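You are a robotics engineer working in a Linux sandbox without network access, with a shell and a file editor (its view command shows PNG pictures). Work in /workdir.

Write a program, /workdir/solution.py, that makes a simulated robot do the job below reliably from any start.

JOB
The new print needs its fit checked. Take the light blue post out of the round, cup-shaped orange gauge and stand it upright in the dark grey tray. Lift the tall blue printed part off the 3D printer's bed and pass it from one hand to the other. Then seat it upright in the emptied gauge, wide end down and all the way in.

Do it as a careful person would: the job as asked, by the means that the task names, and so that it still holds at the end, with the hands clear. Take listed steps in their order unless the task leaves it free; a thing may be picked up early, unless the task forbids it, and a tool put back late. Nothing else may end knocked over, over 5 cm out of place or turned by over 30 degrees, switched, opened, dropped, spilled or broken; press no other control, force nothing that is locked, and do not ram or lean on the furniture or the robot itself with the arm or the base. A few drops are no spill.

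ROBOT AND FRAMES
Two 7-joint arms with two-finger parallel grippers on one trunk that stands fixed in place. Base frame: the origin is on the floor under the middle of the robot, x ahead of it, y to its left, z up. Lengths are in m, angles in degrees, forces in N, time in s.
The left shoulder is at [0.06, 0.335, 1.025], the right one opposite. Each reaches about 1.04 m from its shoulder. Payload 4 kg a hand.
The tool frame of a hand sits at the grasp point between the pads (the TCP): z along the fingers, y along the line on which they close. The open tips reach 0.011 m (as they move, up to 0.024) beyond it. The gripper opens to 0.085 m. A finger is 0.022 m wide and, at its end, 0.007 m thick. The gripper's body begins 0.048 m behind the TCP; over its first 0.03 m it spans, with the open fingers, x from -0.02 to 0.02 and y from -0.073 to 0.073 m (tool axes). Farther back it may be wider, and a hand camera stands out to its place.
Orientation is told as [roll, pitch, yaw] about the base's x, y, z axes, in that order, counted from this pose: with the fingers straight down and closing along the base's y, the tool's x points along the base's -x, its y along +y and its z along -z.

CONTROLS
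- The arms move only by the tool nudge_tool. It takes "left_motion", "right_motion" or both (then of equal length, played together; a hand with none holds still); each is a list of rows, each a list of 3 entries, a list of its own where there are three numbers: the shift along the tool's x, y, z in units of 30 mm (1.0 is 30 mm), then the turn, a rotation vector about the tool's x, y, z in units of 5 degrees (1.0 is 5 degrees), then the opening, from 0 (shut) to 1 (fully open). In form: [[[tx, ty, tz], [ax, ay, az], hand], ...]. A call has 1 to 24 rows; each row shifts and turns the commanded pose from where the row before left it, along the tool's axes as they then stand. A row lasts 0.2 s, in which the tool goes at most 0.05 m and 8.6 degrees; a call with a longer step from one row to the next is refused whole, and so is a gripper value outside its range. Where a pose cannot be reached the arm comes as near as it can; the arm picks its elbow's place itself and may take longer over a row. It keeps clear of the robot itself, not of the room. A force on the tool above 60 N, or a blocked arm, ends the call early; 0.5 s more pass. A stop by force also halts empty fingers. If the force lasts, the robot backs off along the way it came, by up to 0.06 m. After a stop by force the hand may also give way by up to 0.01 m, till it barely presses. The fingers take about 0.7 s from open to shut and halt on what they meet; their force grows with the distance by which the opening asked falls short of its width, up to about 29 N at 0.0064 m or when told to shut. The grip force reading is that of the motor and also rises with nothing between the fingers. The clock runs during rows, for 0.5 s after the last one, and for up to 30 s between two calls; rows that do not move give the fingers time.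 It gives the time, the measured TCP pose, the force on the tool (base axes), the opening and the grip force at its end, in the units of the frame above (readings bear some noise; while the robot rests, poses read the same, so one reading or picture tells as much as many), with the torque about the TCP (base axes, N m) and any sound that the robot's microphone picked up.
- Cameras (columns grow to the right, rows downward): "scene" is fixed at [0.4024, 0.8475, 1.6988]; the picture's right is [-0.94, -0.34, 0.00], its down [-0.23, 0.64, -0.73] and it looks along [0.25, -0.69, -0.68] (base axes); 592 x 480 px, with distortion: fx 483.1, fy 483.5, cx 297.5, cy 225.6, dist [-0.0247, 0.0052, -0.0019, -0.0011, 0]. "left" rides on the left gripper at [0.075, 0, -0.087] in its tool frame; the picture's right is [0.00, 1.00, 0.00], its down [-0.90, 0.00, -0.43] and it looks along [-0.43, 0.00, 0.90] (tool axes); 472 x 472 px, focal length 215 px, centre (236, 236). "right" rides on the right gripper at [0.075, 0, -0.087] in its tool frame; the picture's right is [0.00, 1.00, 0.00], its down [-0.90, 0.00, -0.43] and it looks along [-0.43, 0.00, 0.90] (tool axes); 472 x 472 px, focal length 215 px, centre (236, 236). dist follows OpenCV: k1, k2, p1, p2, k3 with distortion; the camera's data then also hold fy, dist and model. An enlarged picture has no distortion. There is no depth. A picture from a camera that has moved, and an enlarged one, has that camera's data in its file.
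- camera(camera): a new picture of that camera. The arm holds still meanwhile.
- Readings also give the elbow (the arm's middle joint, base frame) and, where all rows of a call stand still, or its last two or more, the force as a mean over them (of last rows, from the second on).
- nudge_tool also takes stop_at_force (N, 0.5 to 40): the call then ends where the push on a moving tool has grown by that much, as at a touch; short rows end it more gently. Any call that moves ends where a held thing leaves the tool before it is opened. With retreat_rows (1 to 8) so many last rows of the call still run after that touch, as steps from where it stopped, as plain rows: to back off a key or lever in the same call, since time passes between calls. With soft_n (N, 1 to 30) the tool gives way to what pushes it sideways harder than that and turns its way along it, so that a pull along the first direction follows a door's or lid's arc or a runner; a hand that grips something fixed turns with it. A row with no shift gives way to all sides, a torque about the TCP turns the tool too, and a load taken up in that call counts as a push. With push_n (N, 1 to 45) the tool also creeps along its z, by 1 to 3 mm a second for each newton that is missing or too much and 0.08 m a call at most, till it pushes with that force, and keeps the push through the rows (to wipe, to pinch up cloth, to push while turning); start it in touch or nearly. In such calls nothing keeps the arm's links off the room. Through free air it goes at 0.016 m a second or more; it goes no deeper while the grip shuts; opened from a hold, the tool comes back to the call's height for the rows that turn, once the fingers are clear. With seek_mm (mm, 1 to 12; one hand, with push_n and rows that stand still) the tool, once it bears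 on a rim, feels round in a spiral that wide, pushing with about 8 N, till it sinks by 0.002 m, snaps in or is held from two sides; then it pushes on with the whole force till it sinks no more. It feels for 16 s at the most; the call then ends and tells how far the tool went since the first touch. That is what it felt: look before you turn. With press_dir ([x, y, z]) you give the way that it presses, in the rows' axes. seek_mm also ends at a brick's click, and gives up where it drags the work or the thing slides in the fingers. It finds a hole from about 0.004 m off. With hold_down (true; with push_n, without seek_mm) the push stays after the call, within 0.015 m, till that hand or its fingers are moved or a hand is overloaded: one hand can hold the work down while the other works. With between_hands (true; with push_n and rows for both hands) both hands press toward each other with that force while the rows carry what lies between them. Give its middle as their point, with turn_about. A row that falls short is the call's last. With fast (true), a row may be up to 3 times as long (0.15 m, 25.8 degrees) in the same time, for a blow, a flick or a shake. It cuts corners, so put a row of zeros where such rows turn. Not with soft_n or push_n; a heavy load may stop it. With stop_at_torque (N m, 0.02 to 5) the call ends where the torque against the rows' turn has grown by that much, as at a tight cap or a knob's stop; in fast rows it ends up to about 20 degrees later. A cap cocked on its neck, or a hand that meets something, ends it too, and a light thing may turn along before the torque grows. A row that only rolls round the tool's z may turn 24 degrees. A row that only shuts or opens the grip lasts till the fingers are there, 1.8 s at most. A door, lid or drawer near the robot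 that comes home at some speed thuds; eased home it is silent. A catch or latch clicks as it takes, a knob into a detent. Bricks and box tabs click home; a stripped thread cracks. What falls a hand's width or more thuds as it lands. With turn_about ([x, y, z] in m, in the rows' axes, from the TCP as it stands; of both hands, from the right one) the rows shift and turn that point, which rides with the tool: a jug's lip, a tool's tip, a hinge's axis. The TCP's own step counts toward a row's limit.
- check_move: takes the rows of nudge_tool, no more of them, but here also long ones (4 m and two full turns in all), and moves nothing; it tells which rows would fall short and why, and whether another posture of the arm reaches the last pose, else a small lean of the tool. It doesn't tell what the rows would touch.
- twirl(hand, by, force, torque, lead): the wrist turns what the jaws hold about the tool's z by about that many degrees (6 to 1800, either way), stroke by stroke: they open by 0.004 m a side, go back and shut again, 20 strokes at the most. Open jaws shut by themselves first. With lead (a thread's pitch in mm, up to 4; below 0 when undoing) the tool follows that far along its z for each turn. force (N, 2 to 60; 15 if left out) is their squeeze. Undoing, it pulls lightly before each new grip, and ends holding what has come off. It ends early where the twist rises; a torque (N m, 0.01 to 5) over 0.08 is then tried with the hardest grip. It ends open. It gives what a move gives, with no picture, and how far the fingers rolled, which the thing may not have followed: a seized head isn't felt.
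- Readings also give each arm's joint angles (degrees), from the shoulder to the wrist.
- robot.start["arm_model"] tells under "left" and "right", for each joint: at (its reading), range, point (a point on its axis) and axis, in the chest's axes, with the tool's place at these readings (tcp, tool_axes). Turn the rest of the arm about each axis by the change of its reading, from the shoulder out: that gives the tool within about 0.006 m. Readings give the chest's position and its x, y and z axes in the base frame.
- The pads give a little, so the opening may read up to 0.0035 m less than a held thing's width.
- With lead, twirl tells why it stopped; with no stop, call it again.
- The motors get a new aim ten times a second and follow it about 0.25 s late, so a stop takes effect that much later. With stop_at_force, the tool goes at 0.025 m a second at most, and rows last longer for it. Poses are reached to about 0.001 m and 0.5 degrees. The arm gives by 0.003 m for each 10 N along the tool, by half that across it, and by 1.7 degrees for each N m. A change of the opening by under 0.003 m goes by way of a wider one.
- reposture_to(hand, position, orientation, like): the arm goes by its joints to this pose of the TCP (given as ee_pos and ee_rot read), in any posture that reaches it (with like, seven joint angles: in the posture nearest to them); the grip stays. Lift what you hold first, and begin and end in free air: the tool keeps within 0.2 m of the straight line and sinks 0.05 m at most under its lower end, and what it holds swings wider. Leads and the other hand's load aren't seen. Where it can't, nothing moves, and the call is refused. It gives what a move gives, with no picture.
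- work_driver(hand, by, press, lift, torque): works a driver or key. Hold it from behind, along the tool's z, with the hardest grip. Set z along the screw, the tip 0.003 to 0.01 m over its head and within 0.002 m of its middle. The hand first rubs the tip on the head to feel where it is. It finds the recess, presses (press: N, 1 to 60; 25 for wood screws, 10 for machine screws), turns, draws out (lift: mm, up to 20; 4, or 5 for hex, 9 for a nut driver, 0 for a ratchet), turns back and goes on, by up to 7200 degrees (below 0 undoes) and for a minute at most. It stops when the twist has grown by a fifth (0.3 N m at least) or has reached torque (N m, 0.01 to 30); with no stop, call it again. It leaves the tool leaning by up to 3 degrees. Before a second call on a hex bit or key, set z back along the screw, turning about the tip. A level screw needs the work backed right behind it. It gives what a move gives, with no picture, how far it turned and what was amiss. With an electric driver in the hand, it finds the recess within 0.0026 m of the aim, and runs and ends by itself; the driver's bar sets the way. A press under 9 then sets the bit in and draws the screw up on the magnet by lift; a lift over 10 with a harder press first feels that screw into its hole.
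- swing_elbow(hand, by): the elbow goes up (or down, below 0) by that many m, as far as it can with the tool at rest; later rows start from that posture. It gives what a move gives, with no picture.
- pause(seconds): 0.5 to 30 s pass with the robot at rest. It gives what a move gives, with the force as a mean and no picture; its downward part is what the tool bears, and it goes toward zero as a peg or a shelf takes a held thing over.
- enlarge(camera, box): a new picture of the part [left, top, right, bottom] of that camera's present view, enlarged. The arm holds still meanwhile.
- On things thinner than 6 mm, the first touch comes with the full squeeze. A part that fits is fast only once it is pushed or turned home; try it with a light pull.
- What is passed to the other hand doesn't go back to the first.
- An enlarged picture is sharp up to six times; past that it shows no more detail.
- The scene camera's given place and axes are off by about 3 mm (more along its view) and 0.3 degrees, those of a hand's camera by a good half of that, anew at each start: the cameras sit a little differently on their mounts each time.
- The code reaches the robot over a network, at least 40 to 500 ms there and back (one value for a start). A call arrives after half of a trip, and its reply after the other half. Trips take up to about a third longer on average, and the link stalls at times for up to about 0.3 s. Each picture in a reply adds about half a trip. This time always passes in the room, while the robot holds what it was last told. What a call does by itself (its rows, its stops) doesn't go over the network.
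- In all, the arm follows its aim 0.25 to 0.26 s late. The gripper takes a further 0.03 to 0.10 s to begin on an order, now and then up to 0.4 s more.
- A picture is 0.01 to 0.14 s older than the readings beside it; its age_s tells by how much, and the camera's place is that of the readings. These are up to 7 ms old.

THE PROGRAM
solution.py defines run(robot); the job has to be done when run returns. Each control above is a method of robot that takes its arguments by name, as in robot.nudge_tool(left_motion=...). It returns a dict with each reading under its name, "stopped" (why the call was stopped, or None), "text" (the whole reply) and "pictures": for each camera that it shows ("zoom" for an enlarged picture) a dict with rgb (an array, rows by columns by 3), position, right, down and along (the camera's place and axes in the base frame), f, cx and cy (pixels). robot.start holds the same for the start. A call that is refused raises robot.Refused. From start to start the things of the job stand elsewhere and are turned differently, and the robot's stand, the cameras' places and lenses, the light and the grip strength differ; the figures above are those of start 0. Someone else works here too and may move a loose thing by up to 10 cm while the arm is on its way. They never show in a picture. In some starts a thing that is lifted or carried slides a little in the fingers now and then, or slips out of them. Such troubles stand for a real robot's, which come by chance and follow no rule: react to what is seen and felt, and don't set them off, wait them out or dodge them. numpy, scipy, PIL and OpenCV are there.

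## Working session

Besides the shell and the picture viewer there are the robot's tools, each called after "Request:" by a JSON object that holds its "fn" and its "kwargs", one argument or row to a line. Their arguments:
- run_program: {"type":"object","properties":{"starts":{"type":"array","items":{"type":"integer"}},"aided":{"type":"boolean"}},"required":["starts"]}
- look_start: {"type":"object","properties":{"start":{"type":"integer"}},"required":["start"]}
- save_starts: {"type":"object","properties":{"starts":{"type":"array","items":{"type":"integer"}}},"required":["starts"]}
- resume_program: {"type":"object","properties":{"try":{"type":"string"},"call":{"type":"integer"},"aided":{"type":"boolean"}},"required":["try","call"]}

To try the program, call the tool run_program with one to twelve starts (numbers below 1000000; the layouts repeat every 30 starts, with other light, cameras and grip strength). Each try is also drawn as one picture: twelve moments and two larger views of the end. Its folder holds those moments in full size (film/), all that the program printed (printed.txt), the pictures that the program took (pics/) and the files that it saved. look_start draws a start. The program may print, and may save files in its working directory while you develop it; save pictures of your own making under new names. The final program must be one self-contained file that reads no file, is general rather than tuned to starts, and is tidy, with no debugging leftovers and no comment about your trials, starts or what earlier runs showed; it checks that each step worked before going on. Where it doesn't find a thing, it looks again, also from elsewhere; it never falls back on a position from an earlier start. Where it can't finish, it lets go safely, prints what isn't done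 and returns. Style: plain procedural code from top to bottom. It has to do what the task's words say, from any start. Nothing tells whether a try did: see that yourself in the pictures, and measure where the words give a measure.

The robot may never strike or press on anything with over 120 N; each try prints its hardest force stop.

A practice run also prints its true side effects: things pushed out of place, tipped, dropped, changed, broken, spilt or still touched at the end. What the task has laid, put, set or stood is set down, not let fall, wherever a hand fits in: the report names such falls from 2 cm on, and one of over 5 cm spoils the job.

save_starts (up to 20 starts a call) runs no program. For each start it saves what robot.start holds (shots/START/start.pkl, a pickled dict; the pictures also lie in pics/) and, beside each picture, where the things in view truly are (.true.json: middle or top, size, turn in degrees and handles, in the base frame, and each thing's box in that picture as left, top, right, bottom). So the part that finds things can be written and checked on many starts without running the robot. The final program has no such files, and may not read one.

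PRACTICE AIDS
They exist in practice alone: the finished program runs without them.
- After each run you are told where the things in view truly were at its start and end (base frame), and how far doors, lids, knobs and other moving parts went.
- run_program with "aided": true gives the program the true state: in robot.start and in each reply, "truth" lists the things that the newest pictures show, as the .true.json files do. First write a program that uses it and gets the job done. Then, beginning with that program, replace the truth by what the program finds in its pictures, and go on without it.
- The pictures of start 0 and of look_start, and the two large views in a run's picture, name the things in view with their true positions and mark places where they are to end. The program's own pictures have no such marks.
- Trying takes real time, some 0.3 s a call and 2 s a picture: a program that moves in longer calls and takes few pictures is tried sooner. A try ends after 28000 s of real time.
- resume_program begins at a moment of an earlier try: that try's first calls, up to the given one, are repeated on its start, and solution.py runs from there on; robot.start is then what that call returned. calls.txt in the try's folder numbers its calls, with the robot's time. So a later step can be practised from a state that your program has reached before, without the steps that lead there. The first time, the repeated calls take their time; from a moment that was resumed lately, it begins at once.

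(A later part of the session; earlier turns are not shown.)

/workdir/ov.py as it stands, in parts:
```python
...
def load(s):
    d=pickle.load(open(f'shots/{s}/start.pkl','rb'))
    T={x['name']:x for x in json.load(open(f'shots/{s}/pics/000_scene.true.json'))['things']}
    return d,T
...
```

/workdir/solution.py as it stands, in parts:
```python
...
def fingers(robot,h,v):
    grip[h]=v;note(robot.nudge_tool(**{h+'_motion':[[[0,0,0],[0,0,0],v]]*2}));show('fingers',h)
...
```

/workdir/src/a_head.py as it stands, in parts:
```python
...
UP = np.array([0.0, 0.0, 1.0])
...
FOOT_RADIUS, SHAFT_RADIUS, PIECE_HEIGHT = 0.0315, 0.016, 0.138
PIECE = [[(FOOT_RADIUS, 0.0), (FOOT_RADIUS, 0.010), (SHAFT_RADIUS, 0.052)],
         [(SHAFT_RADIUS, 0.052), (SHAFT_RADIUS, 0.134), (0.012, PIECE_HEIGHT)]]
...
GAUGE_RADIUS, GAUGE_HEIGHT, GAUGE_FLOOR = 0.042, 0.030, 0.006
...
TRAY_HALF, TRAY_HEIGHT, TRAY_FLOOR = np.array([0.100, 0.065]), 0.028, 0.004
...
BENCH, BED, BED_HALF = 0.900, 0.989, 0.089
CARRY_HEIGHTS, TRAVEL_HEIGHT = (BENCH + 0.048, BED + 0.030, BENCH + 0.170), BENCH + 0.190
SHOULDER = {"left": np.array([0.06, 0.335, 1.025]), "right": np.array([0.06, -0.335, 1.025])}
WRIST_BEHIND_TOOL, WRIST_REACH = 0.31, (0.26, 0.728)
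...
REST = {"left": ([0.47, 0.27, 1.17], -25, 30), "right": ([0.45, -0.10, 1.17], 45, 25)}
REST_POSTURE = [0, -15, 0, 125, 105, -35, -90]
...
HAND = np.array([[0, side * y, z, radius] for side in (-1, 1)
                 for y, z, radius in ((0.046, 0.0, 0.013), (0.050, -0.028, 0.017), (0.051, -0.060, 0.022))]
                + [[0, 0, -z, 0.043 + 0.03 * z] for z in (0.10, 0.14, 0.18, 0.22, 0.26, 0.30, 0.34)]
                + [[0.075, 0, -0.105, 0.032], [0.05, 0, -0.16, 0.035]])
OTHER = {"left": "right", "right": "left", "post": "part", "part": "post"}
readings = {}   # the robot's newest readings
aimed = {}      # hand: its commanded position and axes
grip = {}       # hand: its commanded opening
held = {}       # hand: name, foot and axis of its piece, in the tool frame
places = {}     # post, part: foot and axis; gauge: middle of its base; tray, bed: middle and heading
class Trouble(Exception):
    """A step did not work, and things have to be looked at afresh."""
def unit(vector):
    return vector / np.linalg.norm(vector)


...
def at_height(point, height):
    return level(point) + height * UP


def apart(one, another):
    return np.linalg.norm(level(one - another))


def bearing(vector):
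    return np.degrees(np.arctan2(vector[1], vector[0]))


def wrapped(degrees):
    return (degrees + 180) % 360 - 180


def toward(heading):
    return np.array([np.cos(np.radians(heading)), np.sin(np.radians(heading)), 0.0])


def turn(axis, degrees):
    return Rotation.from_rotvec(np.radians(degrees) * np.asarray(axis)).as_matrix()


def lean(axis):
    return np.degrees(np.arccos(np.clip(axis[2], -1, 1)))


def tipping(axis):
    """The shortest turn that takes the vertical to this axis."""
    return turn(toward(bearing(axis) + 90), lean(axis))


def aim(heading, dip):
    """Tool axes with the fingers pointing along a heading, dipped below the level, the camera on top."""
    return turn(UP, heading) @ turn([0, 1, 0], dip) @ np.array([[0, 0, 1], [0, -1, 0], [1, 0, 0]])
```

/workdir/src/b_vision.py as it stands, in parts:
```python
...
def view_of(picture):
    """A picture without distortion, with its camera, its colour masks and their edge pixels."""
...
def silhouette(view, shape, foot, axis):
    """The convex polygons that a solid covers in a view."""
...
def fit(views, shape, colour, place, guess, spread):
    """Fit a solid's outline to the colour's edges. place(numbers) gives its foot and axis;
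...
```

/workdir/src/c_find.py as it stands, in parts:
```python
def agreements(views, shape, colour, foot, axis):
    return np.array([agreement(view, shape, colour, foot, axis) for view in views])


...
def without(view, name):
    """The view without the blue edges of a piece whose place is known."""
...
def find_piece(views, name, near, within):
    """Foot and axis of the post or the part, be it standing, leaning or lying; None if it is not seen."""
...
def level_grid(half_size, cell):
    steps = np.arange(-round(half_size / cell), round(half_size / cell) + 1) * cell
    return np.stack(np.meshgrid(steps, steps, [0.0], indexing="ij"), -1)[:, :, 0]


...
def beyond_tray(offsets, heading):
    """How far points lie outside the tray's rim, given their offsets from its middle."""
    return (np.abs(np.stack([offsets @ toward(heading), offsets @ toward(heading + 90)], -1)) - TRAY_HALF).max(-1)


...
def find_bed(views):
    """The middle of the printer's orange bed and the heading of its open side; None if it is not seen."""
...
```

```bash
cd /workdir; cat > src/d_move.py <<'E'

# ---------------------------------------------------------------- keeping clear

def ring_of_spheres(middle, tilt, radius, size):
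    return [[*(middle + radius * tilt @ toward(heading)), size] for heading in range(0, 360, 40)]


def piece_spheres(foot, axis):
    return np.array(ring_of_spheres(foot + 0.008 * axis, tipping(axis), FOOT_RADIUS - 0.008, 0.008)
                    + [[*(foot + height * axis), radius]
                       for height, radius in ((0.026, 0.026), (0.05, 0.018), (0.075, 0.018), (0.1, 0.018), (0.122, 0.018))])


def hand_spheres(hand, position, axes):
    """Spheres that cover a hand at this pose, with what it holds."""
    spheres = np.vstack([HAND, piece_spheres(*held[hand][1:])]) if hand in held else HAND
    return np.c_[position + spheres[:, :3] @ axes.T, spheres[:, 3]]


def obstacles(*leave_out):
    """Spheres that cover the hands and the things whose places are known, but for those named."""
    leave_out += tuple(name for name, _, _ in held.values())
    spheres = [[0.0, 0.0, 0.0, 0.0]]
    for hand in SHOULDER:
        if hand not in leave_out:
            spheres += list(hand_spheres(hand, *aimed[hand]))
    for name, place in places.items():
        if name in leave_out:
            continue
        if name == "gauge":
            spheres += ring_of_spheres(place + (GAUGE_HEIGHT - 0.012) * UP, np.eye(3), GAUGE_RADIUS - 0.010, 0.012)
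        elif name == "tray":
            offsets = level_grid(0.13, 0.013).reshape(-1, 3)
            rim = offsets[np.abs(beyond_tray(offsets, place[1]) + 0.005) < 0.007]
            spheres += [[*(place[0] + offset + (TRAY_HEIGHT - 0.010) * UP), 0.010] for offset in rim]
        elif name == "bed":
            middle, out, across = place[0], toward(place[1]), toward(place[1] + 90)
            spheres += [[*(middle + a * out + b * across - 0.018 * UP), 0.018]
                        for a in np.linspace(-0.07, 0.09, 7) for b in np.linspace(-0.095, 0.095, 8)]
            spheres += [[*(middle - 0.02 * out + b * across + z * UP), 0.03]
                        for b in np.linspace(-0.4, 0.4, 21) for z in np.linspace(-0.07, 0.3, 10)
                        if abs(b) > 0.15 or not -0.06 < z < 0.29]
        else:
            spheres += list(piece_spheres(*place))
    return np.array(spheres)


def between(start, goal, share):
    twist = np.degrees(Rotation.from_matrix(goal[1] @ start[1].T).as_rotvec())
    return start[0] + share * (goal[0] - start[0]), turn(twist, share) @ start[1]


def keeps_clear(hand, way, spheres, margin):
    """Whether a hand that goes through these poses stays off the spheres, and its body off the bench."""
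    poses = list(way)
    for start, goal in zip(way, way[1:]):
        turned = Rotation.from_matrix(goal[1] @ start[1].T).magnitude()
        count = int(np.linalg.norm(goal[0] - start[0]) / 0.025 + turned / 0.15) + 1
        poses += [between(start, goal, i / count) for i in range(1, count)]
    for pose in poses:
        own = hand_spheres(hand, *pose)
        body = own[:len(HAND)][HAND[:, 2] < -0.05]
        if (body[:, 2] - body[:, 3]).min() < BENCH + 0.008:
            return False
        if (cdist(own[:, :3], spheres[:, :3]) - own[:, 3:] - spheres[:, 3]).min() < margin:
            return False
    return True


def in_reach(hand, way):
    wrists = np.array([position - WRIST_BEHIND_TOOL * axes[:, 2] - SHOULDER[hand] for position, axes in way])
    distances = np.linalg.norm(wrists, axis=1)
    return WRIST_REACH[0] < distances.min() and distances.max() < WRIST_REACH[1] and wrists[:, 0].min() > 0.03


# ---------------------------------------------------------------- moving

def measured(hand):
    turned = Rotation.from_euler("xyz", readings[hand + "_ee_rot"], degrees=True).as_matrix()
    return np.array(readings[hand + "_ee_pos"]), turned @ np.diag([-1.0, 1.0, -1.0])


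def rows_along(hand, way, step, degrees):
    """Rows that take a hand through these poses, in steps no longer than these."""
    position, axes = aimed[hand]
    rows = []
    for goal, goal_axes in way:
        twist = np.degrees(Rotation.from_matrix(axes.T @ goal_axes).as_rotvec())
        count = int(max(np.linalg.norm(goal - position) / step, np.linalg.norm(twist) / degrees)) + 1
        for _ in range(count):
            rows.append([(axes.T @ (goal - position) / count / 0.03).tolist(), (twist / count / 5).tolist(), grip[hand]])
            axes = axes @ turn(twist, 1 / count)
        position = goal
    return rows


def can_follow(robot, hand, way):
    reply = robot.check_move(**{hand + "_motion": rows_along(hand, way, 1.0, 90)})
    return hand + " hand would fall short" not in reply


def holds(hand):
    return 0.02 < readings[hand + "_opening"] < 0.07


def move(robot, hand, way, speed=0.18, **limit):
    """Go through these poses. Returns whether a touch ended it, where a limit asks for that."""
    rows = rows_along(hand, way, 0.2 * speed, 4 if hand in held else 8)
    for first in range(0, len(rows), 24):
        readings.update(robot.nudge_tool(**{hand + "_motion": rows[first:first + 24]}, **limit))
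        stopped, short = readings["stopped"], "out of reach" in readings["text"]
        aimed[hand] = measured(hand) if stopped or short else way[-1]
        if hand in held and not holds(hand):
            name, foot, axis = held.pop(hand)
            places[name] = at_height(aimed[hand][0] + aimed[hand][1] @ foot, BENCH), UP
            raise Trouble(f"the {name} slipped out of the {hand} hand")
        if stopped and limit:
            return True
        if stopped or short:
            raise Trouble(f"the {hand} arm did not get through: {stopped or 'out of reach'}")
    return False


def set_fingers(robot, hand, opening):
    grip[hand] = opening
    readings.update(robot.nudge_tool(**{hand + "_motion": [[[0, 0, 0], [0, 0, 0], opening]] * 2}))
    if readings["stopped"]:
        aimed[hand] = measured(hand)


def drawn_back(pose, distance):
    return pose[0] - distance * pose[1][:, 2], pose[1]


def raised(pose, height):
    return at_height(pose[0], max(pose[0][2], height)), pose[1]


def route(hand, goal):
    """A clear way for an empty hand to a pose, straight or over the things; None if there is none."""
    start, spheres = aimed[hand], obstacles(hand)
    if keeps_clear(hand, [start, goal], spheres, 0.02 if apart(start[0], goal[0]) > 0.04 else 0.004):
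        return [goal]
    for height in (TRAVEL_HEIGHT, TRAVEL_HEIGHT + 0.08):
        over = [raised(start, height), raised(goal, height)]
        if keeps_clear(hand, over, spheres, 0.015) and keeps_clear(hand, [over[1], goal], spheres, 0.004):
            return over + [goal]
    return None


def go_to_best(robot, hand, options, leave_out=(), margin=0.008):
    """Of options (cost, way), take the cheapest that is clear and that the arm can follow,
    and go to the first pose of its way."""
    aimed[hand] = measured(hand)
    spheres, refusals = obstacles(hand, *leave_out), 0
    for _, way in sorted(options, key=lambda option: option[0]):
        if refusals < 30 and in_reach(hand, way) and keeps_clear(hand, way, spheres, margin):
            lead = route(hand, way[0])
            if lead and can_follow(robot, hand, lead + way[1:]):
                move(robot, hand, lead)
                return way
            refusals += 1
    return None


def go_to_rest(robot, hand):
    """Up, and back to where the hand waits, by the joints if the posture is an awkward one."""
    position, heading, dip = REST[hand]
    rest = np.array(position), aim(heading, dip)
    aimed[hand] = measured(hand)
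    if aimed[hand][0][2] < TRAVEL_HEIGHT or aimed[hand][0][0] > rest[0][0] + 0.03:
        start = raised(aimed[hand], TRAVEL_HEIGHT + 0.03)
        for way in ([start, rest], [start, (rest[0], start[1])], [start]):
            if can_follow(robot, hand, way):
                move(robot, hand, way)
                break
    if np.abs(np.subtract(readings[hand + "_joint angles"], REST_POSTURE)).max() > 45:
        orientation = Rotation.from_matrix(rest[1] @ np.diag([-1.0, 1.0, -1.0])).as_euler("xyz", degrees=True)
        try:
            readings.update(robot.reposture_to(hand=hand, position=position, orientation=orientation.tolist(), like=REST_POSTURE))
        except robot.Refused as refusal:
            print(f"The {hand} arm keeps its posture: {refusal}")
        aimed[hand] = measured(hand)


# ---------------------------------------------------------------- looking

def look(robot, *cameras):
    return [view_of(robot.camera(camera=camera)["pictures"][camera]) for camera in cameras]


def watch(robot, hand, target, heading, distance):
    """Bring an empty hand to where its camera sees the target, along about this heading."""
    options = [(abs(aside) + abs(dip - 35) + 400 * extra, [drawn_back((target, aim(heading + aside, dip)), distance + extra)])
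               for aside in range(-45, 46, 15) for dip in (25, 35, 45, 55) for extra in (0, 0.06, 0.12, 0.24)]
    return go_to_best(robot, hand, options, margin=0.04) is not None


def locate(robot, name, finder, near, within):
    """Find a thing with all cameras, moving an empty hand to other viewpoints while it is not seen."""
    hand = "right" if "left" in held else "left"
    for aside in (None, -20, 20, -45, 0):
        if aside is not None:
            watch(robot, hand, at_height(near, BENCH + 0.05), bearing(near - SHOULDER[hand]) + aside, 0.3)
            within = min(within + 0.1, 0.5)
        place = finder(look(robot, "scene", "left", "right"), near, within)
        if place is not None:
            places[name] = place
            return place
    raise Trouble(f"the {name} is nowhere to be seen")


def locate_piece(robot, name, within):
    return locate(robot, name, lambda views, near, within: find_piece(views, name, near, within), places[name][0], within)


def survey(robot):
    """Find the gauge, the printer's bed and the tray, and so where to look for the post and the part."""
    ahead = SHOULDER["left"] + 0.65 * toward(-10)
    gauge = locate(robot, "gauge", find_gauge, ahead, 0.5)
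    bed, _ = locate(robot, "bed", lambda views, near, within: find_bed(views), ahead, 0.5)
    locate(robot, "tray", find_tray, gauge, 0.5)
    places["post"], places["part"] = (gauge + GAUGE_FLOOR * UP, UP), (bed, UP)

E
cat > src/e_job.py <<'E'

# ---------------------------------------------------------------- handling a piece

def held_place(hand, pose=None):
    position, axes = pose or measured(hand)
    return position + axes @ held[hand][1], axes @ held[hand][2]


def grip_height(hand):
    return -held[hand][1] @ held[hand][2]


def pose_for(hand, foot, heading):
    """The hand's pose that has its piece upright on this spot, with the fingers along a heading."""
    axes = aimed[hand][1]
    axes = tipping(axes @ held[hand][2]).T @ axes
    axes = turn(UP, heading - bearing(axes[:, 2])) @ axes
    return foot - axes @ held[hand][1], axes


def fit_in_hand(views, name, pose, foot, axis):
    """Foot and axis, in the tool frame, of a piece between the fingers, from a guess in that frame."""
    position, axes = pose
    height, deeper = -foot @ axis, np.cross(axis, [0, 1, 0])
    views = [without(view, OTHER[name]) for view in views]

    def place(numbers):
        turned = turn([0, 1, 0], numbers[3]) @ axis
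        gripped = foot + height * axis + numbers[0] * deeper + [0, numbers[1], 0]
        return position + axes @ (gripped - (height + numbers[2]) * turned), axes @ turned

    fits = [fit(views, PIECE, "blue", place, [0, 0, slid, 0], [0.002, 0.002, 0.02, 2]) for slid in (0, 0.025)]
    best = max(fits, key=lambda place: agreements(views, PIECE, "blue", *place).sum())
    if agreements(views, PIECE, "blue", *best).max() < 0.3:
        return None
    return axes.T @ (best[0] - position), axes.T @ best[1]


def check_hold(robot, hand, views=None):
    """See how the piece now sits in the fingers."""
    name, foot, axis = held[hand]
    seen = fit_in_hand(views or look(robot, hand), name, measured(hand), foot, axis)
    if seen is None:
        raise Trouble(f"the {name} is not seen in the {hand} hand")
    height = -seen[0] @ seen[1]
    gripped = (seen[0] + height * seen[1]) * [1, 0, 1]
    if np.degrees(np.arccos(min(seen[1] @ axis, 1))) > 2.5:
        axis = seen[1]
    held[hand] = name, gripped - height * axis, axis


def grasp_pose(foot, axis, height, heading, dip):
    return foot + height * axis, tipping(axis) @ aim(heading, dip)


def close_on(robot, hand, name, pose):
    """From a pose drawn back from it, go on to this grasp of a piece, and shut the fingers."""
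    move(robot, hand, [pose], 0.07)
    foot, axis = places[name]
    position, axes = measured(hand)
    seen = fit_in_hand(look(robot, hand), name, (position, axes), axes.T @ (foot - position), axes.T @ axis)
    if seen is None or np.linalg.norm(np.cross(*seen)) > 0.015:
        raise Trouble(f"the {name} is not between the {hand} fingers")
    set_fingers(robot, hand, 0.0)
    if not holds(hand):
        raise Trouble(f"the {hand} fingers did not get the {name}")
    foot, axis = axes.T @ (foot - position), unit(axes.T @ axis * [1, 0, 1])
    held[hand] = name, foot * [1, 0, 1], axis


def pick_up(robot, hand, name, height, heading, dip):
    """Grip a standing piece this far above its foot, from as near to this heading and dip as there is room for."""
    for _ in range(6):
        foot, axis = places[name]
        options = []
        for aside in range(-60, 61, 10):
            for steeper in (0, -10, 10, -20, 20):
                pose = grasp_pose(foot, axis, height, heading + aside, max(dip + steeper, 6))
                options.append((abs(aside) + 3 * abs(steeper), [drawn_back(pose, 0.12), pose, (pose[0] + 0.03 * UP, pose[1])]))
        way = go_to_best(robot, hand, options, [name])
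        if way is None:
            raise Trouble(f"the {hand} hand has no way to the {name}")
        axes = way[1][1]
        for distance, allowed in ((0.06, 0.02), (0, 0.01)):
            foot, axis = places[name]
            seen = find_piece(look(robot, hand), name, foot, 0.05)
            if seen is None or np.linalg.norm(seen[0] - foot) > allowed or seen[1] @ axis < 0.98:
                break
            places[name] = seen
            pose = seen[0] + height * seen[1], axes
            if distance == 0:
                return close_on(robot, hand, name, pose)
            move(robot, hand, [drawn_back(pose, distance)], 0.1)
        move(robot, hand, way[:1], 0.1)
        if lean(locate_piece(robot, name, 0.2)[1]) > 45:
            break
    raise Trouble(f"the {name} is not where it was seen")


def shift(robot, hand, foot, heading):
    """Take the held piece's foot along a straight line, in short legs with a check of the hold after each."""
    aimed[hand] = measured(hand)
    start, start_heading = held_place(hand)[0], bearing(aimed[hand][1][:, 2])
    turned = wrapped(heading - start_heading)
    legs = int(np.linalg.norm(foot - start) / 0.06) + 1
    stations = [(start + (foot - start) * i / legs, start_heading + turned * i / legs) for i in range(legs + 1)]
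    for station in stations[1:]:
        for _ in range(3):
            move(robot, hand, [pose_for(hand, *station)], 0.07)
            check_hold(robot, hand)
            if np.linalg.norm(held_place(hand)[0] - station[0]) < 0.005:
                break


def carry(robot, hand, spot, heading):
    """Lift the held piece as far as the things on its way need, and carry it to over a spot."""
    aimed[hand] = measured(hand)
    start, start_heading = held_place(hand)[0], bearing(aimed[hand][1][:, 2])
    spheres = obstacles(hand)
    for height in CARRY_HEIGHTS:
        for aside in (0, -15, 15, -30, 30):
            way = [pose_for(hand, at_height(start, height), start_heading), pose_for(hand, at_height(spot, height), heading + aside)]
            if in_reach(hand, way[1:]) and keeps_clear(hand, way, spheres, 0.012) and can_follow(robot, hand, way):
                if abs(start[2] - height) > 0.005:
                    shift(robot, hand, at_height(start, height), start_heading)
                return shift(robot, hand, at_height(spot, height), heading + aside)
    raise Trouble(f"the {hand} hand has no clear way for the {held[hand][0]}")


def lower(robot, hand, floor):
    """Lower the held piece until it bears on something. Returns whether that is this floor."""
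    foot, heading = held_place(hand)[0], bearing(aimed[hand][1][:, 2])
    if foot[2] > floor + 0.06:
        shift(robot, hand, at_height(foot, floor + 0.045), heading)
    touched = move(robot, hand, [pose_for(hand, at_height(foot, floor - 0.012), heading)], 0.02, stop_at_force=3)
    check_hold(robot, hand)
    return touched and abs(held_place(hand)[0][2] - floor) < 0.009


def let_go(robot, hand):
    """Open the fingers and draw the hand back from what it held."""
    if hand in held:
        places[held[hand][0]] = held_place(hand)
        del held[hand]
    set_fingers(robot, hand, 1.0)
    move(robot, hand, [drawn_back(aimed[hand], 0.10)], 0.1)


def set_aside(robot, hand):
    """Stand the held piece on a free spot of the bench near by."""
    foot, heading = held_place(hand)[0], bearing(aimed[hand][1][:, 2])
    bed, front = places["bed"]
    gauge, (tray, tray_heading) = places["gauge"], places["tray"]
    spots = [at_height(gauge + (bed - gauge) * share + aside * toward(front - 90), BENCH)
             for share in np.linspace(0, 0.6, 9) for aside in np.linspace(-0.02, 0.16, 7)]
    spheres = obstacles(hand)
    for spot in sorted(spots, key=lambda spot: apart(spot, foot)):
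        pose = pose_for(hand, spot, heading)
        if beyond_tray(spot - tray, tray_heading) > 0 and keeps_clear(hand, [pose, drawn_back(pose, 0.02)], spheres, 0.02):
            carry(robot, hand, spot, heading)
            break
    lower(robot, hand, BENCH)
    let_go(robot, hand)


def stand_up(robot, hand, name):
    raise Trouble(f"the {name} lies")


def take(robot, hand, name, height, heading, dip):
    """Find a piece, stand it up if it has fallen over, and grip it."""
    if lean(locate_piece(robot, name, 0.3)[1]) > 45:
        stand_up(robot, hand, name)
        locate_piece(robot, name, 0.15)
    pick_up(robot, hand, name, height, heading, dip)


# ---------------------------------------------------------------- the job

def post_is_in_tray(robot):
    foot, axis = locate_piece(robot, "post", 0.2)
    tray, heading = locate(robot, "tray", find_tray, places["tray"][0], 0.15)
    return lean(axis) < 5 and foot[2] < BENCH + 0.014 and beyond_tray(foot - tray, heading) < -0.025


def part_is_seated(robot):
    foot, axis = locate_piece(robot, "part", 0.2)
    gauge = locate(robot, "gauge", find_gauge, places["gauge"], 0.15)
    return lean(axis) < 4 and foot[2] < BENCH + GAUGE_FLOOR + 0.006 and apart(foot, gauge) < 0.012


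def post_into_tray(robot):
    take(robot, "left", "post", 0.072, bearing(places["post"][0] - SHOULDER["left"]) - 30, 35)
    tray, _ = locate(robot, "tray", find_tray, places["tray"][0], 0.15)
    for _ in range(4):
        carry(robot, "left", tray, bearing(tray - SHOULDER["left"]) - 20)
        tray, _ = locate(robot, "tray", find_tray, tray, 0.15)
        if apart(tray, held_place("left")[0]) < 0.02 and lower(robot, "left", BENCH + TRAY_FLOOR):
            let_go(robot, "left")
            break
    if "left" in held or not post_is_in_tray(robot):
        raise Trouble("the post does not stand in the tray")


def plan_pass():
    """A spot between printer and gauge where both hands have room: the foot, and the two hands' headings."""
    gauge, (bed, front) = places["gauge"], places["bed"]
    options = [(300 * (height - BENCH) + 100 * distance + abs(around) / 10 + abs(aside) / 8 + abs(spread - 110) / 5,
                at_height(gauge + distance * toward(bearing(bed - gauge) + around), height), front + 170 + aside, spread)
               for height in (CARRY_HEIGHTS[0], BENCH + 0.075, BENCH + 0.11) for distance in (0.10, 0.13, 0.16)
               for around in (0, -15, 20, 40, 60) for aside in range(-30, 31, 10) for spread in (110, 100, 120)]
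    spheres = obstacles("left", "right")
    for _, foot, heading, spread in sorted(options, key=lambda option: option[0]):
        giving, taking = pose_for("left", foot, heading), grasp_pose(foot, UP, 0.066, heading + spread, 12)
        ways = {"left": [giving, drawn_back(giving, 0.10)], "right": [drawn_back(taking, 0.11), taking]}
        if all(in_reach(hand, way) and keeps_clear(hand, way, spheres, 0.012) for hand, way in ways.items()):
            return foot, heading, heading + spread
    raise Trouble("there is no room to pass the part")


def pass_part(robot):
    take(robot, "left", "part", 0.100, places["bed"][1] + 195, 10)
    locate(robot, "gauge", find_gauge, places["gauge"], 0.15)
    locate_piece(robot, "post", 0.15)
    foot, giving, taking = plan_pass()
    carry(robot, "left", foot, giving)
    shift(robot, "left", foot, giving)
    if grip_height("left") > 0.13:
        raise Trouble("the part has slid too far down in the left hand")
    pose = grasp_pose(foot, UP, 0.066, taking, 12)
    if go_to_best(robot, "right", [(0, [drawn_back(pose, 0.11)])]) is None:
        raise Trouble("the right hand has no way to the part")
    for distance in (0.055, 0):
        move(robot, "left", [aimed["left"]])
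        check_hold(robot, "left")
        if held_place("left")[0][2] < foot[2] - 0.005:
            shift(robot, "left", foot, giving)
        seen, axis = held_place("left")
        views = [without(view, "post") for view in look(robot, "right")]
        seen, _ = fit(views, PIECE, "blue", lambda numbers: (numbers, axis), seen, [0.004, 0.004, 0.001])
        places["part"] = seen, axis
        pose = seen + 0.066 * axis, pose[1]
        if distance:
            move(robot, "right", [drawn_back(pose, distance)], 0.1)
    close_on(robot, "right", "part", pose)
    del held["left"]
    set_fingers(robot, "left", 1.0)


def insert(robot, side):
    """Dip one edge of the foot into the gauge, slide it against the wall, straighten the part and push it home."""
    foot, heading = held_place("right")[0], bearing(aimed["right"][1][:, 2])
    upright, along = pose_for("right", foot, heading)[1], toward(heading + 90 * side)
    rim = places["gauge"] + GAUGE_HEIGHT * UP

    def pose(ahead, above, tilt):
        axes = turn(np.cross(UP, along), tilt) @ upright
        return rim + ahead * along + above * UP - axes @ held["right"][1], axes

    move(robot, "right", [pose(-0.005, 0.014, 10)], 0.05)
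    move(robot, "right", [pose(-0.005, 0.0015, 10)], 0.015, stop_at_force=2)
    above = held_place("right", aimed["right"])[0][2] - rim[2]
    move(robot, "right", [pose(0, above, 10), pose(0.003, 0.0005, 10)], 0.005, stop_at_force=6)
    move(robot, "right", [pose(0.003 + 0.0005 * i, 0.0005 - 0.0012 * i, 10 - 2 * i) for i in range(1, 6)], 0.015, stop_at_force=6)
    touched = move(robot, "right", [pose(0.0055, -0.034, 0)], 0.02, stop_at_force=6)
    check_hold(robot, "right")
    return touched and held_place("right")[0][2] < BENCH + GAUGE_FLOOR + 0.006


def seat_part(robot):
    if "right" not in held:
        take(robot, "right", "part", 0.070, bearing(places["part"][0] - SHOULDER["right"]), 15)
    gauge = places["gauge"]
    watch(robot, "left", gauge + 0.04 * UP, bearing(gauge - SHOULDER["left"]) - 30, 0.19)
    for attempt in range(6):
        gauge = locate(robot, "gauge", find_gauge, gauge, 0.15)
        for _ in range(3):
            carry(robot, "right", gauge, bearing(gauge - SHOULDER["right"]))
            gauge = locate(robot, "gauge", find_gauge, gauge, 0.15)
            if apart(gauge, held_place("right")[0]) < 0.015:
                break
        if insert(robot, (-1) ** attempt):
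            let_go(robot, "right")
            break
    if "right" in held or not part_is_seated(robot):
        raise Trouble("the part is not seated in the gauge")


def clear_hands(robot):
    """Set down whatever is still held, and take both hands to where they wait."""
    for hand in ("right", "left"):
        try:
            if hand in held:
                set_aside(robot, hand)
            elif grip[hand] < 1:
                let_go(robot, hand)
            go_to_rest(robot, hand)
        except (Trouble, robot.Refused) as trouble:
            print("While clearing the hands:", trouble)


def run(robot):
    readings.update(robot.start)
    for hand in SHOULDER:
        aimed[hand], grip[hand] = measured(hand), 1.0
    to_do = ["stand the post in the tray", "pass the part from hand to hand", "seat the part in the gauge"]
    for _ in range(8):
        clear_hands(robot)
        try:
            if "part" not in places:
                survey(robot)
            if len(to_do) == 3:
                post_into_tray(robot)
                to_do.pop(0)
            if len(to_do) == 2:
                pass_part(robot)
                to_do.pop(0)
                let_go(robot, "left")
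            seat_part(robot)
            to_do.pop(0)
            break
        except (Trouble, robot.Refused) as trouble:
            print("Trouble:", trouble)
    clear_hands(robot)
    print("Not done: " + "; ".join(to_do) if to_do else "The post stands in the tray and the part is seated in the gauge.")
E
cat > build.sh <<'E'
#!/bin/bash
# ./build.sh dev | final
cd /workdir
cat src/a_head.py src/b_vision.py src/c_find.py src/d_move.py src/e_job.py > final.py
if [ "$1" = final ]; then cp final.py solution.py; else cat final.py $2 devlog2.py > solution.py; fi
python3 -m pyflakes solution.py 2>/dev/null; python3 -c "import ast;ast.parse(open('solution.py').read())"
E
chmod +x build.sh
cat > devlog2.py <<'E'

# ---------------- development wrapper ----------------
import pickle as _pk, builtins as _bi, traceback as _tb, sys as _sys, copy as _cp
_run=run
class _Spy:
    def __init__(s,r): s.r=r; s.start=r.start; s.Refused=r.Refused; s.log=[('start',{},r.start,[],{})]
    def __getattr__(s,n):
        f=getattr(s.r,n)
        def g(**k):
            st=[];fr=_sys._getframe(1)
            while fr and fr.f_code.co_name!='run': st.append(fr.f_code.co_name); fr=fr.f_back
            state=_cp.deepcopy(dict(places=places,held=held,aimed=aimed,grip=grip))
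            x=f(**k); s.log.append((n,k,x,[a for a in st[::-1] if a[0]!='<'],state)); return x
        return g
def run(robot):
    spy=_Spy(robot); said=[]
    def pr(*a,**k):
        m=' '.join(map(str,a)); said.append(f'[{len(spy.log)-1}] {m}'); spy.log[-1][2].setdefault('said',[]).append(m)
    globals()['print']=pr; globals()['_spy']=spy
    try: _run(spy)
    except BaseException:
        said.append(_tb.format_exc()[-900:])
    finally:
        _pk.dump(spy.log,open('spy.pkl','wb')); open('out.txt','w').write('\n'.join(said)+'\n')
        _bi.print('\n'.join(said)[-1000:])
E
cat > trace.py <<'E'
import pickle,sys,numpy as np
from scipy.spatial.transform import Rotation as Rot
np.set_printoptions(suppress=True,linewidth=200)
N={'light blue printed post':'post','blue printed part':'part','finished parts tray':'tray','orange flange gauge':'gauge'}
log=pickle.load(open(sys.argv[1]+'/spy.pkl','rb'));lo=int(sys.argv[2]) if len(sys.argv)>2 else 0;hi=int(sys.argv[3]) if len(sys.argv)>3 else 9999
now={};T={};last=None;lastp={}
def mm(x): return str(np.round(1000*np.asarray(x)).astype(int).tolist()).replace(' ','')
for i,(n,k,r,st,state) in enumerate(log):
    s=''
    if i:
        for m,p in state['places'].items():
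            p0=p if m=='gauge' else p[0]
            if m in T and not np.allclose(lastp.get(m,0),p0):
                c=np.array(T[m]['centre'])
                if m in('post','part'): s+=f" {m}~{mm(p0+.069*p[1]-c)}/{np.degrees(np.arccos(min(1,p[1][2]))):.0f}v{T[m]['tilt']}"
                else: s+=f" {m}~{mm((p0-c)[:2])}"
            lastp[m]=p0
        for h,(m,f,a) in state['held'].items():
            if m in T and not np.allclose(lastp.get(h,0),f):
                R=Rot.from_euler('xyz',now[h+'_ee_rot'],degrees=True).as_matrix()@np.diag([-1,1,-1])
                s+=f" {h}:h={-f@a*1000:.0f}~{mm(now[h+'_ee_pos']+R@(f+.069*a)-T[m]['centre'])}/{np.degrees(np.arccos(min(1,(R@a)[2]))):.0f}v{T[m]['tilt']}"
            lastp[h]=f
    now.update(r);T.update({N[t['name']]:t for t in r.get('truth',[]) if t['name'] in N})
    if not lo<=i<=hi: continue
    if s: print('     ',s)
    if n in('nudge_tool','reposture_to'):
        h=k.get('hand') or ('left' if 'left_motion' in k else 'right')
        print(i,'>'.join(st[-3:] if st[-1]!='move' else st[-4:-1]),h[0],mm(r[h+'_ee_pos']),'o',mm(r[h+'_opening']),'F',str(np.round(r[h+'_contact_force']).astype(int).tolist()).replace(' ',''),'q',str(np.round(r[h+'_joint angles']).astype(int).tolist()).replace(' ','') if 'Q' in sys.argv[4:] or 'go_to' in ' '.join(st) else '',(r['stopped'] or '')[:60],'REACH' if 'out of reach' in r['text'] else '','THUD' if 'heard' in r['text'] else '')
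    elif n=='check_move' and 'would fall' in r['text']: print(i,'check:',r['text'][:150])
    for m in r.get('said',[]): print('   SAID',m)
print('end t',now['t'],{m:(t['centre'],t['tilt']) for m,t in T.items()})
E
./build.sh dev
```

```text
(no output)
```

Request:
{"fn": "run_program", "kwargs": {
  "starts": [0],
  "aided": true
}}

```text
start 0: the program ran to its end; ended at 1224 s after 1072 calls; force stops 0; side effects: fit gauge tipped; fit gauge was pushed out of place; picture: runs/009_start0/film.png
truly, at the start (base frame, m): light blue printed post middle [0.594, 0.24, 0.975], turned 45.0 degrees; finished parts tray middle [0.79, 0.439, 0.914], turned -8.0 degrees; blue printed part middle [0.917, 0.021, 1.058], turned 45.0 degrees; orange flange gauge middle [0.594, 0.24, 0.915], turned 45.0 degrees; laptop middle [0.598, -0.26, 0.91], turned 45.0 degrees; rubber stamp middle [0.3, -0.378, 0.939], turned 45.0 degrees; near touch panel middle [0.294, 0.579, 0.919], turned 49.0 degrees
truly, at the end (base frame, m): light blue printed post middle [0.797, 0.446, 0.973], turned 73.0 degrees; finished parts tray middle [0.79, 0.439, 0.914], turned -8.0 degrees; blue printed part middle [0.583, 0.135, 0.969], turned 30.0 degrees; orange flange gauge middle [0.41, 0.097, 0.015], turned -152.0 degrees; laptop middle [0.598, -0.26, 0.91], turned 45.0 degrees; rubber stamp middle [0.3, -0.378, 0.939], turned 45.0 degrees; near touch panel middle [0.294, 0.579, 0.919], turned 49.0 degrees
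truly, parts that move: print bed slides from 0 (shut) to 170 (open) mm: 0 at the start, 0 to 0 on the way, 0 at the end; left airtight box clip turns from 0 (shut) to 95 (open) degrees: 0 at the start, 0 to 0 on the way, 0 at the end; gantry cable chain slides from 0 (shut) to 85 (open) mm: 0 at the start, 0 to 0.1 on the way, 0.1 at the end; bed cable chain slides from 0 (shut) to 85 (open) mm: 0 at the start, 0 to 0 on the way, 0 at the end; print head slides from 0 (shut) to 110 (open) mm: 0 at the start, 0 to 0 on the way, 0 at the end; printer gantry slides from 0 (shut) to 168 (open) mm: 0 at the start, 0 to 0.1 on the way, 0.1 at the end; head cable chain slides from 0 (shut) to 55 (open) mm: 0 at the start, 0 to 0 on the way, 0 at the end
[100] Trouble: the part is not between the right fingers
[256] Trouble: the part is not seated in the gauge
[390] Trouble: the part is not seated in the gauge
[525] Trouble: the part is not seated in the gauge
[659] Trouble: the part is not seated in the gauge
[794] Trouble: the part is not seated in the gauge
[928] Trouble: the part is not seated in the gauge
[1060] Trouble: the gauge is nowhere to be seen
[1072] Not done: seat the part in the gauge
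```

```bash
cd /workdir; python3 trace.py runs/009_start0 0 175
```

```text
1 clear_hands>go_to_rest r [450,-100,1170] o 85 F [-1,-1,0] q [7,-12,-2,128,96,-33,-80]   
2 clear_hands>go_to_rest l [470,270,1170] o 85 F [0,0,-1] q [-11,-17,5,126,117,-38,-98]   
       gauge~[1,2]
       tray~[5,8] post~[1,2,0]/0v0 part~[-9,0,0]/0v0
       post~[3,0,-2]/0v0
16 take>pick_up>go_to_best l [520,302,1043] o 85 F [1,-1,-2] q [-8,10,22,125,102,-56,-56]   
       post~[3,-1,-2]/0v0
18 post_into_tray>take>pick_up l [559,269,1009] o 85 F [0,0,0] q    
       post~[2,0,-1]/0v0
20 take>pick_up>close_on l [596,239,975] o 85 F [0,0,-1] q    
22 pick_up>close_on>set_fingers l [595,240,976] o 31 F [0,0,0] q    
       left:h=71~[1,0,-1]/0v0
27 post_into_tray>carry>shift l [595,238,1020] o 31 F [-1,0,-1] q    
       left:h=68~[-1,1,2]/0v0
29 post_into_tray>carry>shift l [636,281,1020] o 31 F [0,0,-1] q    
       left:h=68~[-1,2,2]/0v0
31 post_into_tray>carry>shift l [676,322,1018] o 31 F [0,-1,-1] q    
       left:h=68~[-1,1,1]/0v0
33 post_into_tray>carry>shift l [716,363,1018] o 31 F [0,0,0] q    
       left:h=68~[-1,2,2]/0v1
35 post_into_tray>carry>shift l [757,405,1017] o 31 F [0,0,-1] q    
       left:h=68~[-1,1,2]/1v1
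37 post_into_tray>carry>shift l [798,447,1016] o 31 F [1,0,-1] q    
       left:h=68~[-2,1,2]/0v0
       tray~[0,13]
42 post_into_tray>lower l [798,446,974] o 31 F [0,2,0] q  stopped in row 14 (left hand): the force on the tool changed  
       post~[-2,0,2]/0v0
44 post_into_tray>let_go>set_fingers l [798,445,974] o 85 F [0,-1,1] q    
45 post_into_tray>let_go l [718,461,1029] o 85 F [0,0,0] q    
       post~[-1,1,1]/0v0
       tray~[0,8]
       part~[5,0,0]/0v0
56 take>pick_up>go_to_best l [819,78,1111] o 85 F [0,0,1] q [21,38,16,91,38,-37,-39]   
       part~[1,1,-1]/0v0
58 pass_part>take>pick_up l [866,52,1099] o 85 F [0,0,-1] q    
       part~[0,1,-1]/0v0
60 take>pick_up>close_on l [916,22,1090] o 85 F [0,0,0] q    
62 pick_up>close_on>set_fingers l [916,22,1090] o 31 F [0,1,0] q    
       left:h=102~[-1,1,-1]/0v0
       gauge~[3,1]
       post~[1,3,0]/0v0
70 pass_part>carry>shift l [916,22,1120] o 31 F [0,0,-1] q    
       left:h=102~[2,-1,-1]/4v0
72 pass_part>carry>shift l [915,23,1120] o 31 F [0,0,-1] q    
       left:h=101~[3,-2,0]/0v5
74 pass_part>carry>shift l [867,55,1120] o 31 F [0,0,-1] q    
       left:h=99~[5,-3,2]/5v4
76 pass_part>carry>shift l [868,55,1118] o 31 F [-1,0,0] q    
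       left:h=100~[6,-4,1]/0v9
78 pass_part>carry>shift l [819,88,1118] o 31 F [0,0,0] q    
       left:h=101~[5,-4,1]/0v9
80 pass_part>carry>shift l [770,120,1119] o 31 F [0,0,0] q    
       left:h=101~[4,-5,0]/0v9
82 pass_part>carry>shift l [724,153,1119] o 31 F [0,0,-1] q    
       left:h=101~[4,-5,0]/0v9
84 pass_part>carry>shift l [677,185,1120] o 31 F [0,1,-1] q    
       left:h=101~[4,-6,1]/0v9
86 pass_part>shift l [677,186,1083] o 31 F [0,0,-1] q    
       left:h=100~[4,-6,0]/0v9
88 pass_part>shift l [677,188,1047] o 31 F [1,1,-1] q    
       left:h=100~[4,-5,1]/0v9
91 pass_part>go_to_best r [618,96,1036] o 85 F [0,0,0] q [20,37,-6,110,40,-48,-18]   
92 pass_part l [677,188,1047] o 31 F [-1,0,-1] q    
       left:h=100~[3,-5,1]/0v9
       part~[-4,4,3]/0v9
95 pass_part r [640,150,1027] o 85 F [0,0,0] q    
96 pass_part l [677,188,1047] o 31 F [0,1,-1] q    
       left:h=100~[3,-5,1]/0v9
       part~[5,-9,0]/0v9
99 pass_part>close_on r [680,180,1011] o 85 F [0,-1,0] q    
   SAID Trouble: the part is not between the right fingers
102 clear_hands>go_to_rest r [449,-99,1172] o 85 F [0,1,0] q [0,-12,-8,127,97,-35,-82]   
104 set_aside>carry>shift l [697,183,1048] o 31 F [1,0,-1] q    
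       left:h=100~[4,-6,1]/0v9
106 clear_hands>set_aside>lower l [696,181,1005] o 31 F [0,0,1] q  stopped in row 13 (left hand): the force on the tool changed  
       part~[4,-6,0]/1v9
108 set_aside>let_go>set_fingers l [696,181,1005] o 85 F [0,0,0] q    
109 clear_hands>set_aside>let_go l [642,259,1037] o 85 F [0,-1,0] q    
111 clear_hands>go_to_rest l [472,269,1172] o 85 F [0,0,0] q [-26,-17,-6,126,112,-43,-94]   
       part~[3,1,3]/0v0
116 take>pick_up>go_to_best l [585,256,1022] o 85 F [0,-1,0] q [-18,31,-2,139,48,-72,-8]   
       part~[-1,1,3]/0v0
118 pass_part>take>pick_up l [631,226,1011] o 85 F [0,0,0] q    
       part~[-1,1,3]/0v0
120 take>pick_up>close_on l [684,196,1001] o 85 F [0,0,-1] q    
122 pick_up>close_on>set_fingers l [683,196,1001] o 32 F [0,0,2] q    
       left:h=98~[-3,1,3]/0v0
       gauge~[3,1]
       post~[4,3,0]/0v0
130 pass_part>carry>shift l [683,196,1046] o 32 F [1,0,-1] q    
       left:h=101~[-1,1,1]/0v1
132 pass_part>carry>shift l [677,186,1048] o 32 F [0,0,0] q    
       left:h=100~[-1,1,0]/0v0
134 pass_part>shift l [677,185,1049] o 32 F [0,0,0] q    
       left:h=101~[-1,1,0]/0v0
137 pass_part>go_to_best r [617,95,1037] o 85 F [0,1,0] q [16,37,-12,110,39,-46,-15]   
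138 pass_part l [678,185,1049] o 31 F [0,0,0] q    
       left:h=101~[-1,1,1]/0v0
       part~[2,0,-2]/0v0
141 pass_part r [650,137,1024] o 85 F [0,1,-1] q    
142 pass_part l [678,185,1049] o 31 F [0,0,-1] q    
       left:h=101~[-1,1,1]/0v0
       part~[2,0,-1]/0v0
145 pass_part>close_on r [682,181,1013] o 85 F [-1,1,0] q    
147 pass_part>close_on>set_fingers r [681,182,1014] o 31 F [-2,-1,0] q    
       right:h=66~[0,0,-1]/0v0
148 pass_part>set_fingers l [678,186,1052] o 85 F [2,0,3] q    
149 let_go>set_fingers l [678,186,1052] o 85 F [2,0,4] q    
150 let_go l [620,265,1067] o 85 F [0,0,0] q    
152 seat_part>watch>go_to_best l [478,342,1049] o 85 F [0,0,0] q [-34,8,5,126,110,-60,-56]   
       gauge~[1,0]
157 seat_part>carry>shift r [638,209,1015] o 31 F [0,1,-1] q    
       right:h=68~[4,5,-1]/6v1
159 seat_part>carry>shift r [634,204,1016] o 31 F [0,-1,-1] q    
       right:h=68~[5,6,-2]/0v6
161 seat_part>carry>shift r [590,233,1015] o 31 F [0,0,0] q    
       right:h=68~[6,5,-2]/0v6
       gauge~[0,2]
166 seat_part>insert r [584,241,1010] o 31 F [-1,0,0] q    
167 seat_part>insert r [585,242,999] o 31 F [0,-1,-1] q  stopped in row 5 (right hand): the force on the tool changed  
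168 seat_part>insert r [578,247,1000] o 31 F [1,0,3] q    
169 seat_part>insert r [584,241,996] o 31 F [0,0,3] q    
170 seat_part>insert r [583,242,996] o 31 F [0,1,1] q  stopped in row 3 (right hand): the force on the tool changed  
       right:h=67~[5,6,-2]/1v6
       gauge~[0,1]
end t 1223.5 {'post': ([0.797, 0.446, 0.973], 0), 'tray': ([0.79, 0.439, 0.914], 0), 'part': ([0.583, 0.135, 0.969], 0), 'gauge': ([0.41, 0.097, 0.015], 180)}
```

View /workdir/runs/009_start0/film.png

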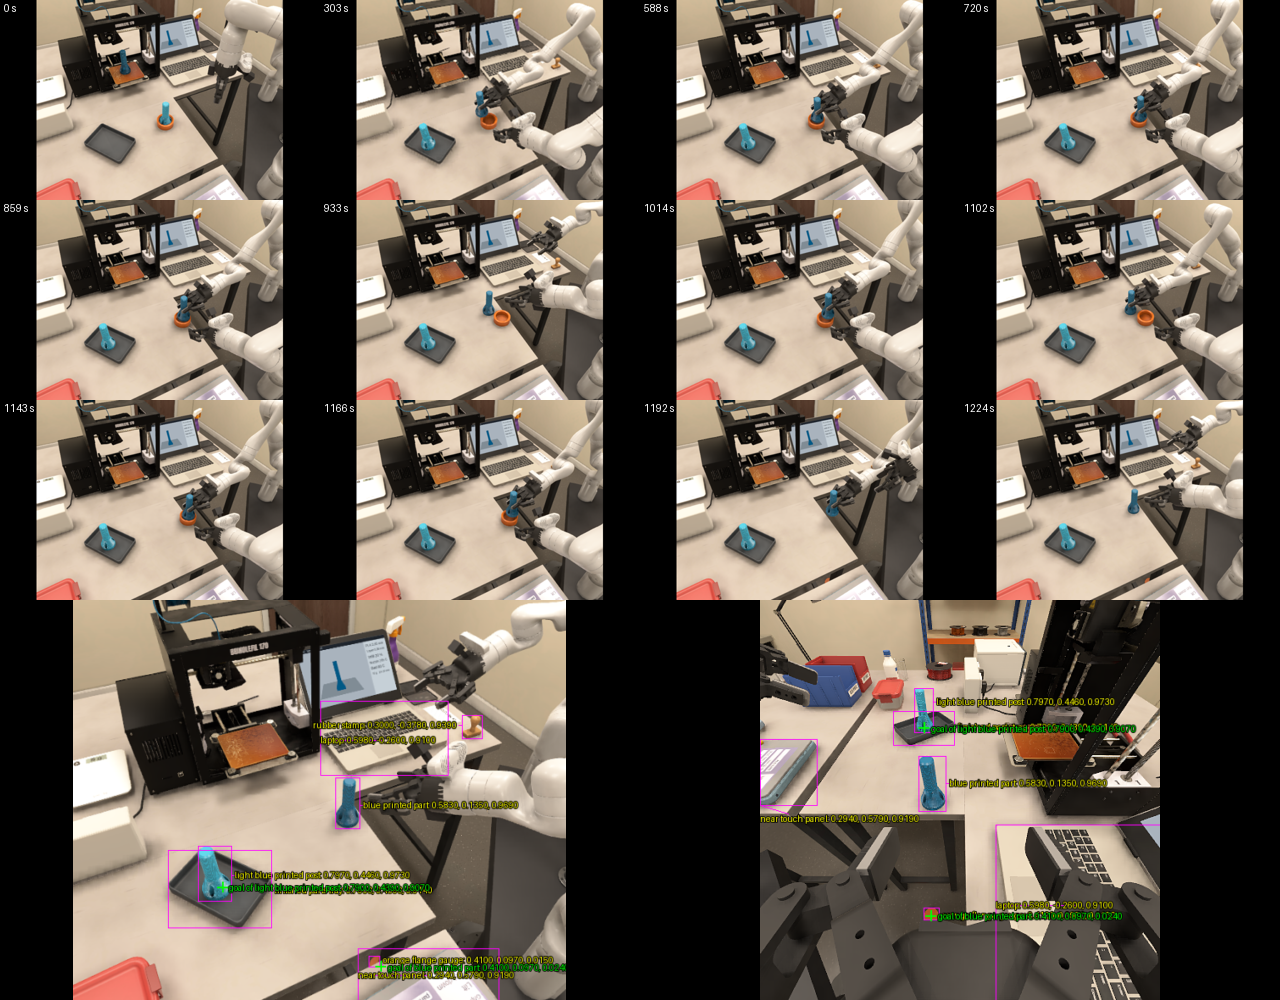

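```bash
cd /workdir; cat > dv.py <<'E'
import pickle,sys,glob,time
exec(open('src/a_head.py').read()+open('src/b_vision.py').read()+open('src/c_find.py').read()+open('src/d_move.py').read()+open('src/e_job.py').read())
np.set_printoptions(suppress=True,linewidth=200)
N={'light blue printed post':'post','blue printed part':'part','finished parts tray':'tray','orange flange gauge':'gauge'}
def frames(run):
    log=pickle.load(open(run+'/spy.pkl','rb'));now={};T={}
    for i,e in enumerate(log):
        n,k,r=e[:3];now.update(r);T={**T,**{N[t['name']]:t for t in r.get('truth',[]) if t['name'] in N}}
        if n in('camera','enlarge'):
            yield dict(i=i,cam=k['camera'],pic=list(r['pictures'].values())[0],T=T,now=dict(now),stack=e[3] if len(e)>3 else [],state=e[4] if len(e)>4 else {})
def draw(pic,things=(),colour='blue',scale=1.5):
    v=view_of(pic);im=cv2.resize(pic['rgb'],None,fx=scale,fy=scale,interpolation=cv2.INTER_CUBIC)
    for b in v[colour+' blobs']:
        for p in b: cv2.circle(im,tuple(((p+.5)*scale).astype(int)),0,(255,255,0))
    for (shape,f,a),c in zip(things,[(255,0,0),(0,255,0),(255,0,255)]):
        for P in silhouette(v,shape,f,a): cv2.polylines(im,[((P+.5)*scale*16-8).astype(np.int32)],True,c,1,cv2.LINE_AA,4)
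    return im
def sheet(ims,cols,name='v/a.png'):
    h=max(i.shape[0] for i in ims);w=max(i.shape[1] for i in ims)
    ims=[cv2.copyMakeBorder(i,0,h-i.shape[0],0,w-i.shape[1],0) for i in ims]+[np.zeros((h,w,3),np.uint8)]*(-len(ims)%cols)
    cv2.imwrite(name,np.vstack([np.hstack(ims[k:k+cols]) for k in range(0,len(ims),cols)])[:,:,::-1])
E
python3 - <<'E'
exec(open('/workdir/dv.py').read())
F={f['i']:f for f in frames('runs/009_start0')}
ims=[]
for i,n in((28,'post'),(71,'part'),(158,'part')):
    f=F[i];foot=np.array(f['T'][n]['centre'])-.069*UP
    ims.append(draw(f['pic'],[(PIECE,foot,UP)],scale=1.4))
sheet(ims,3)
E
```

```text
(no output)
```

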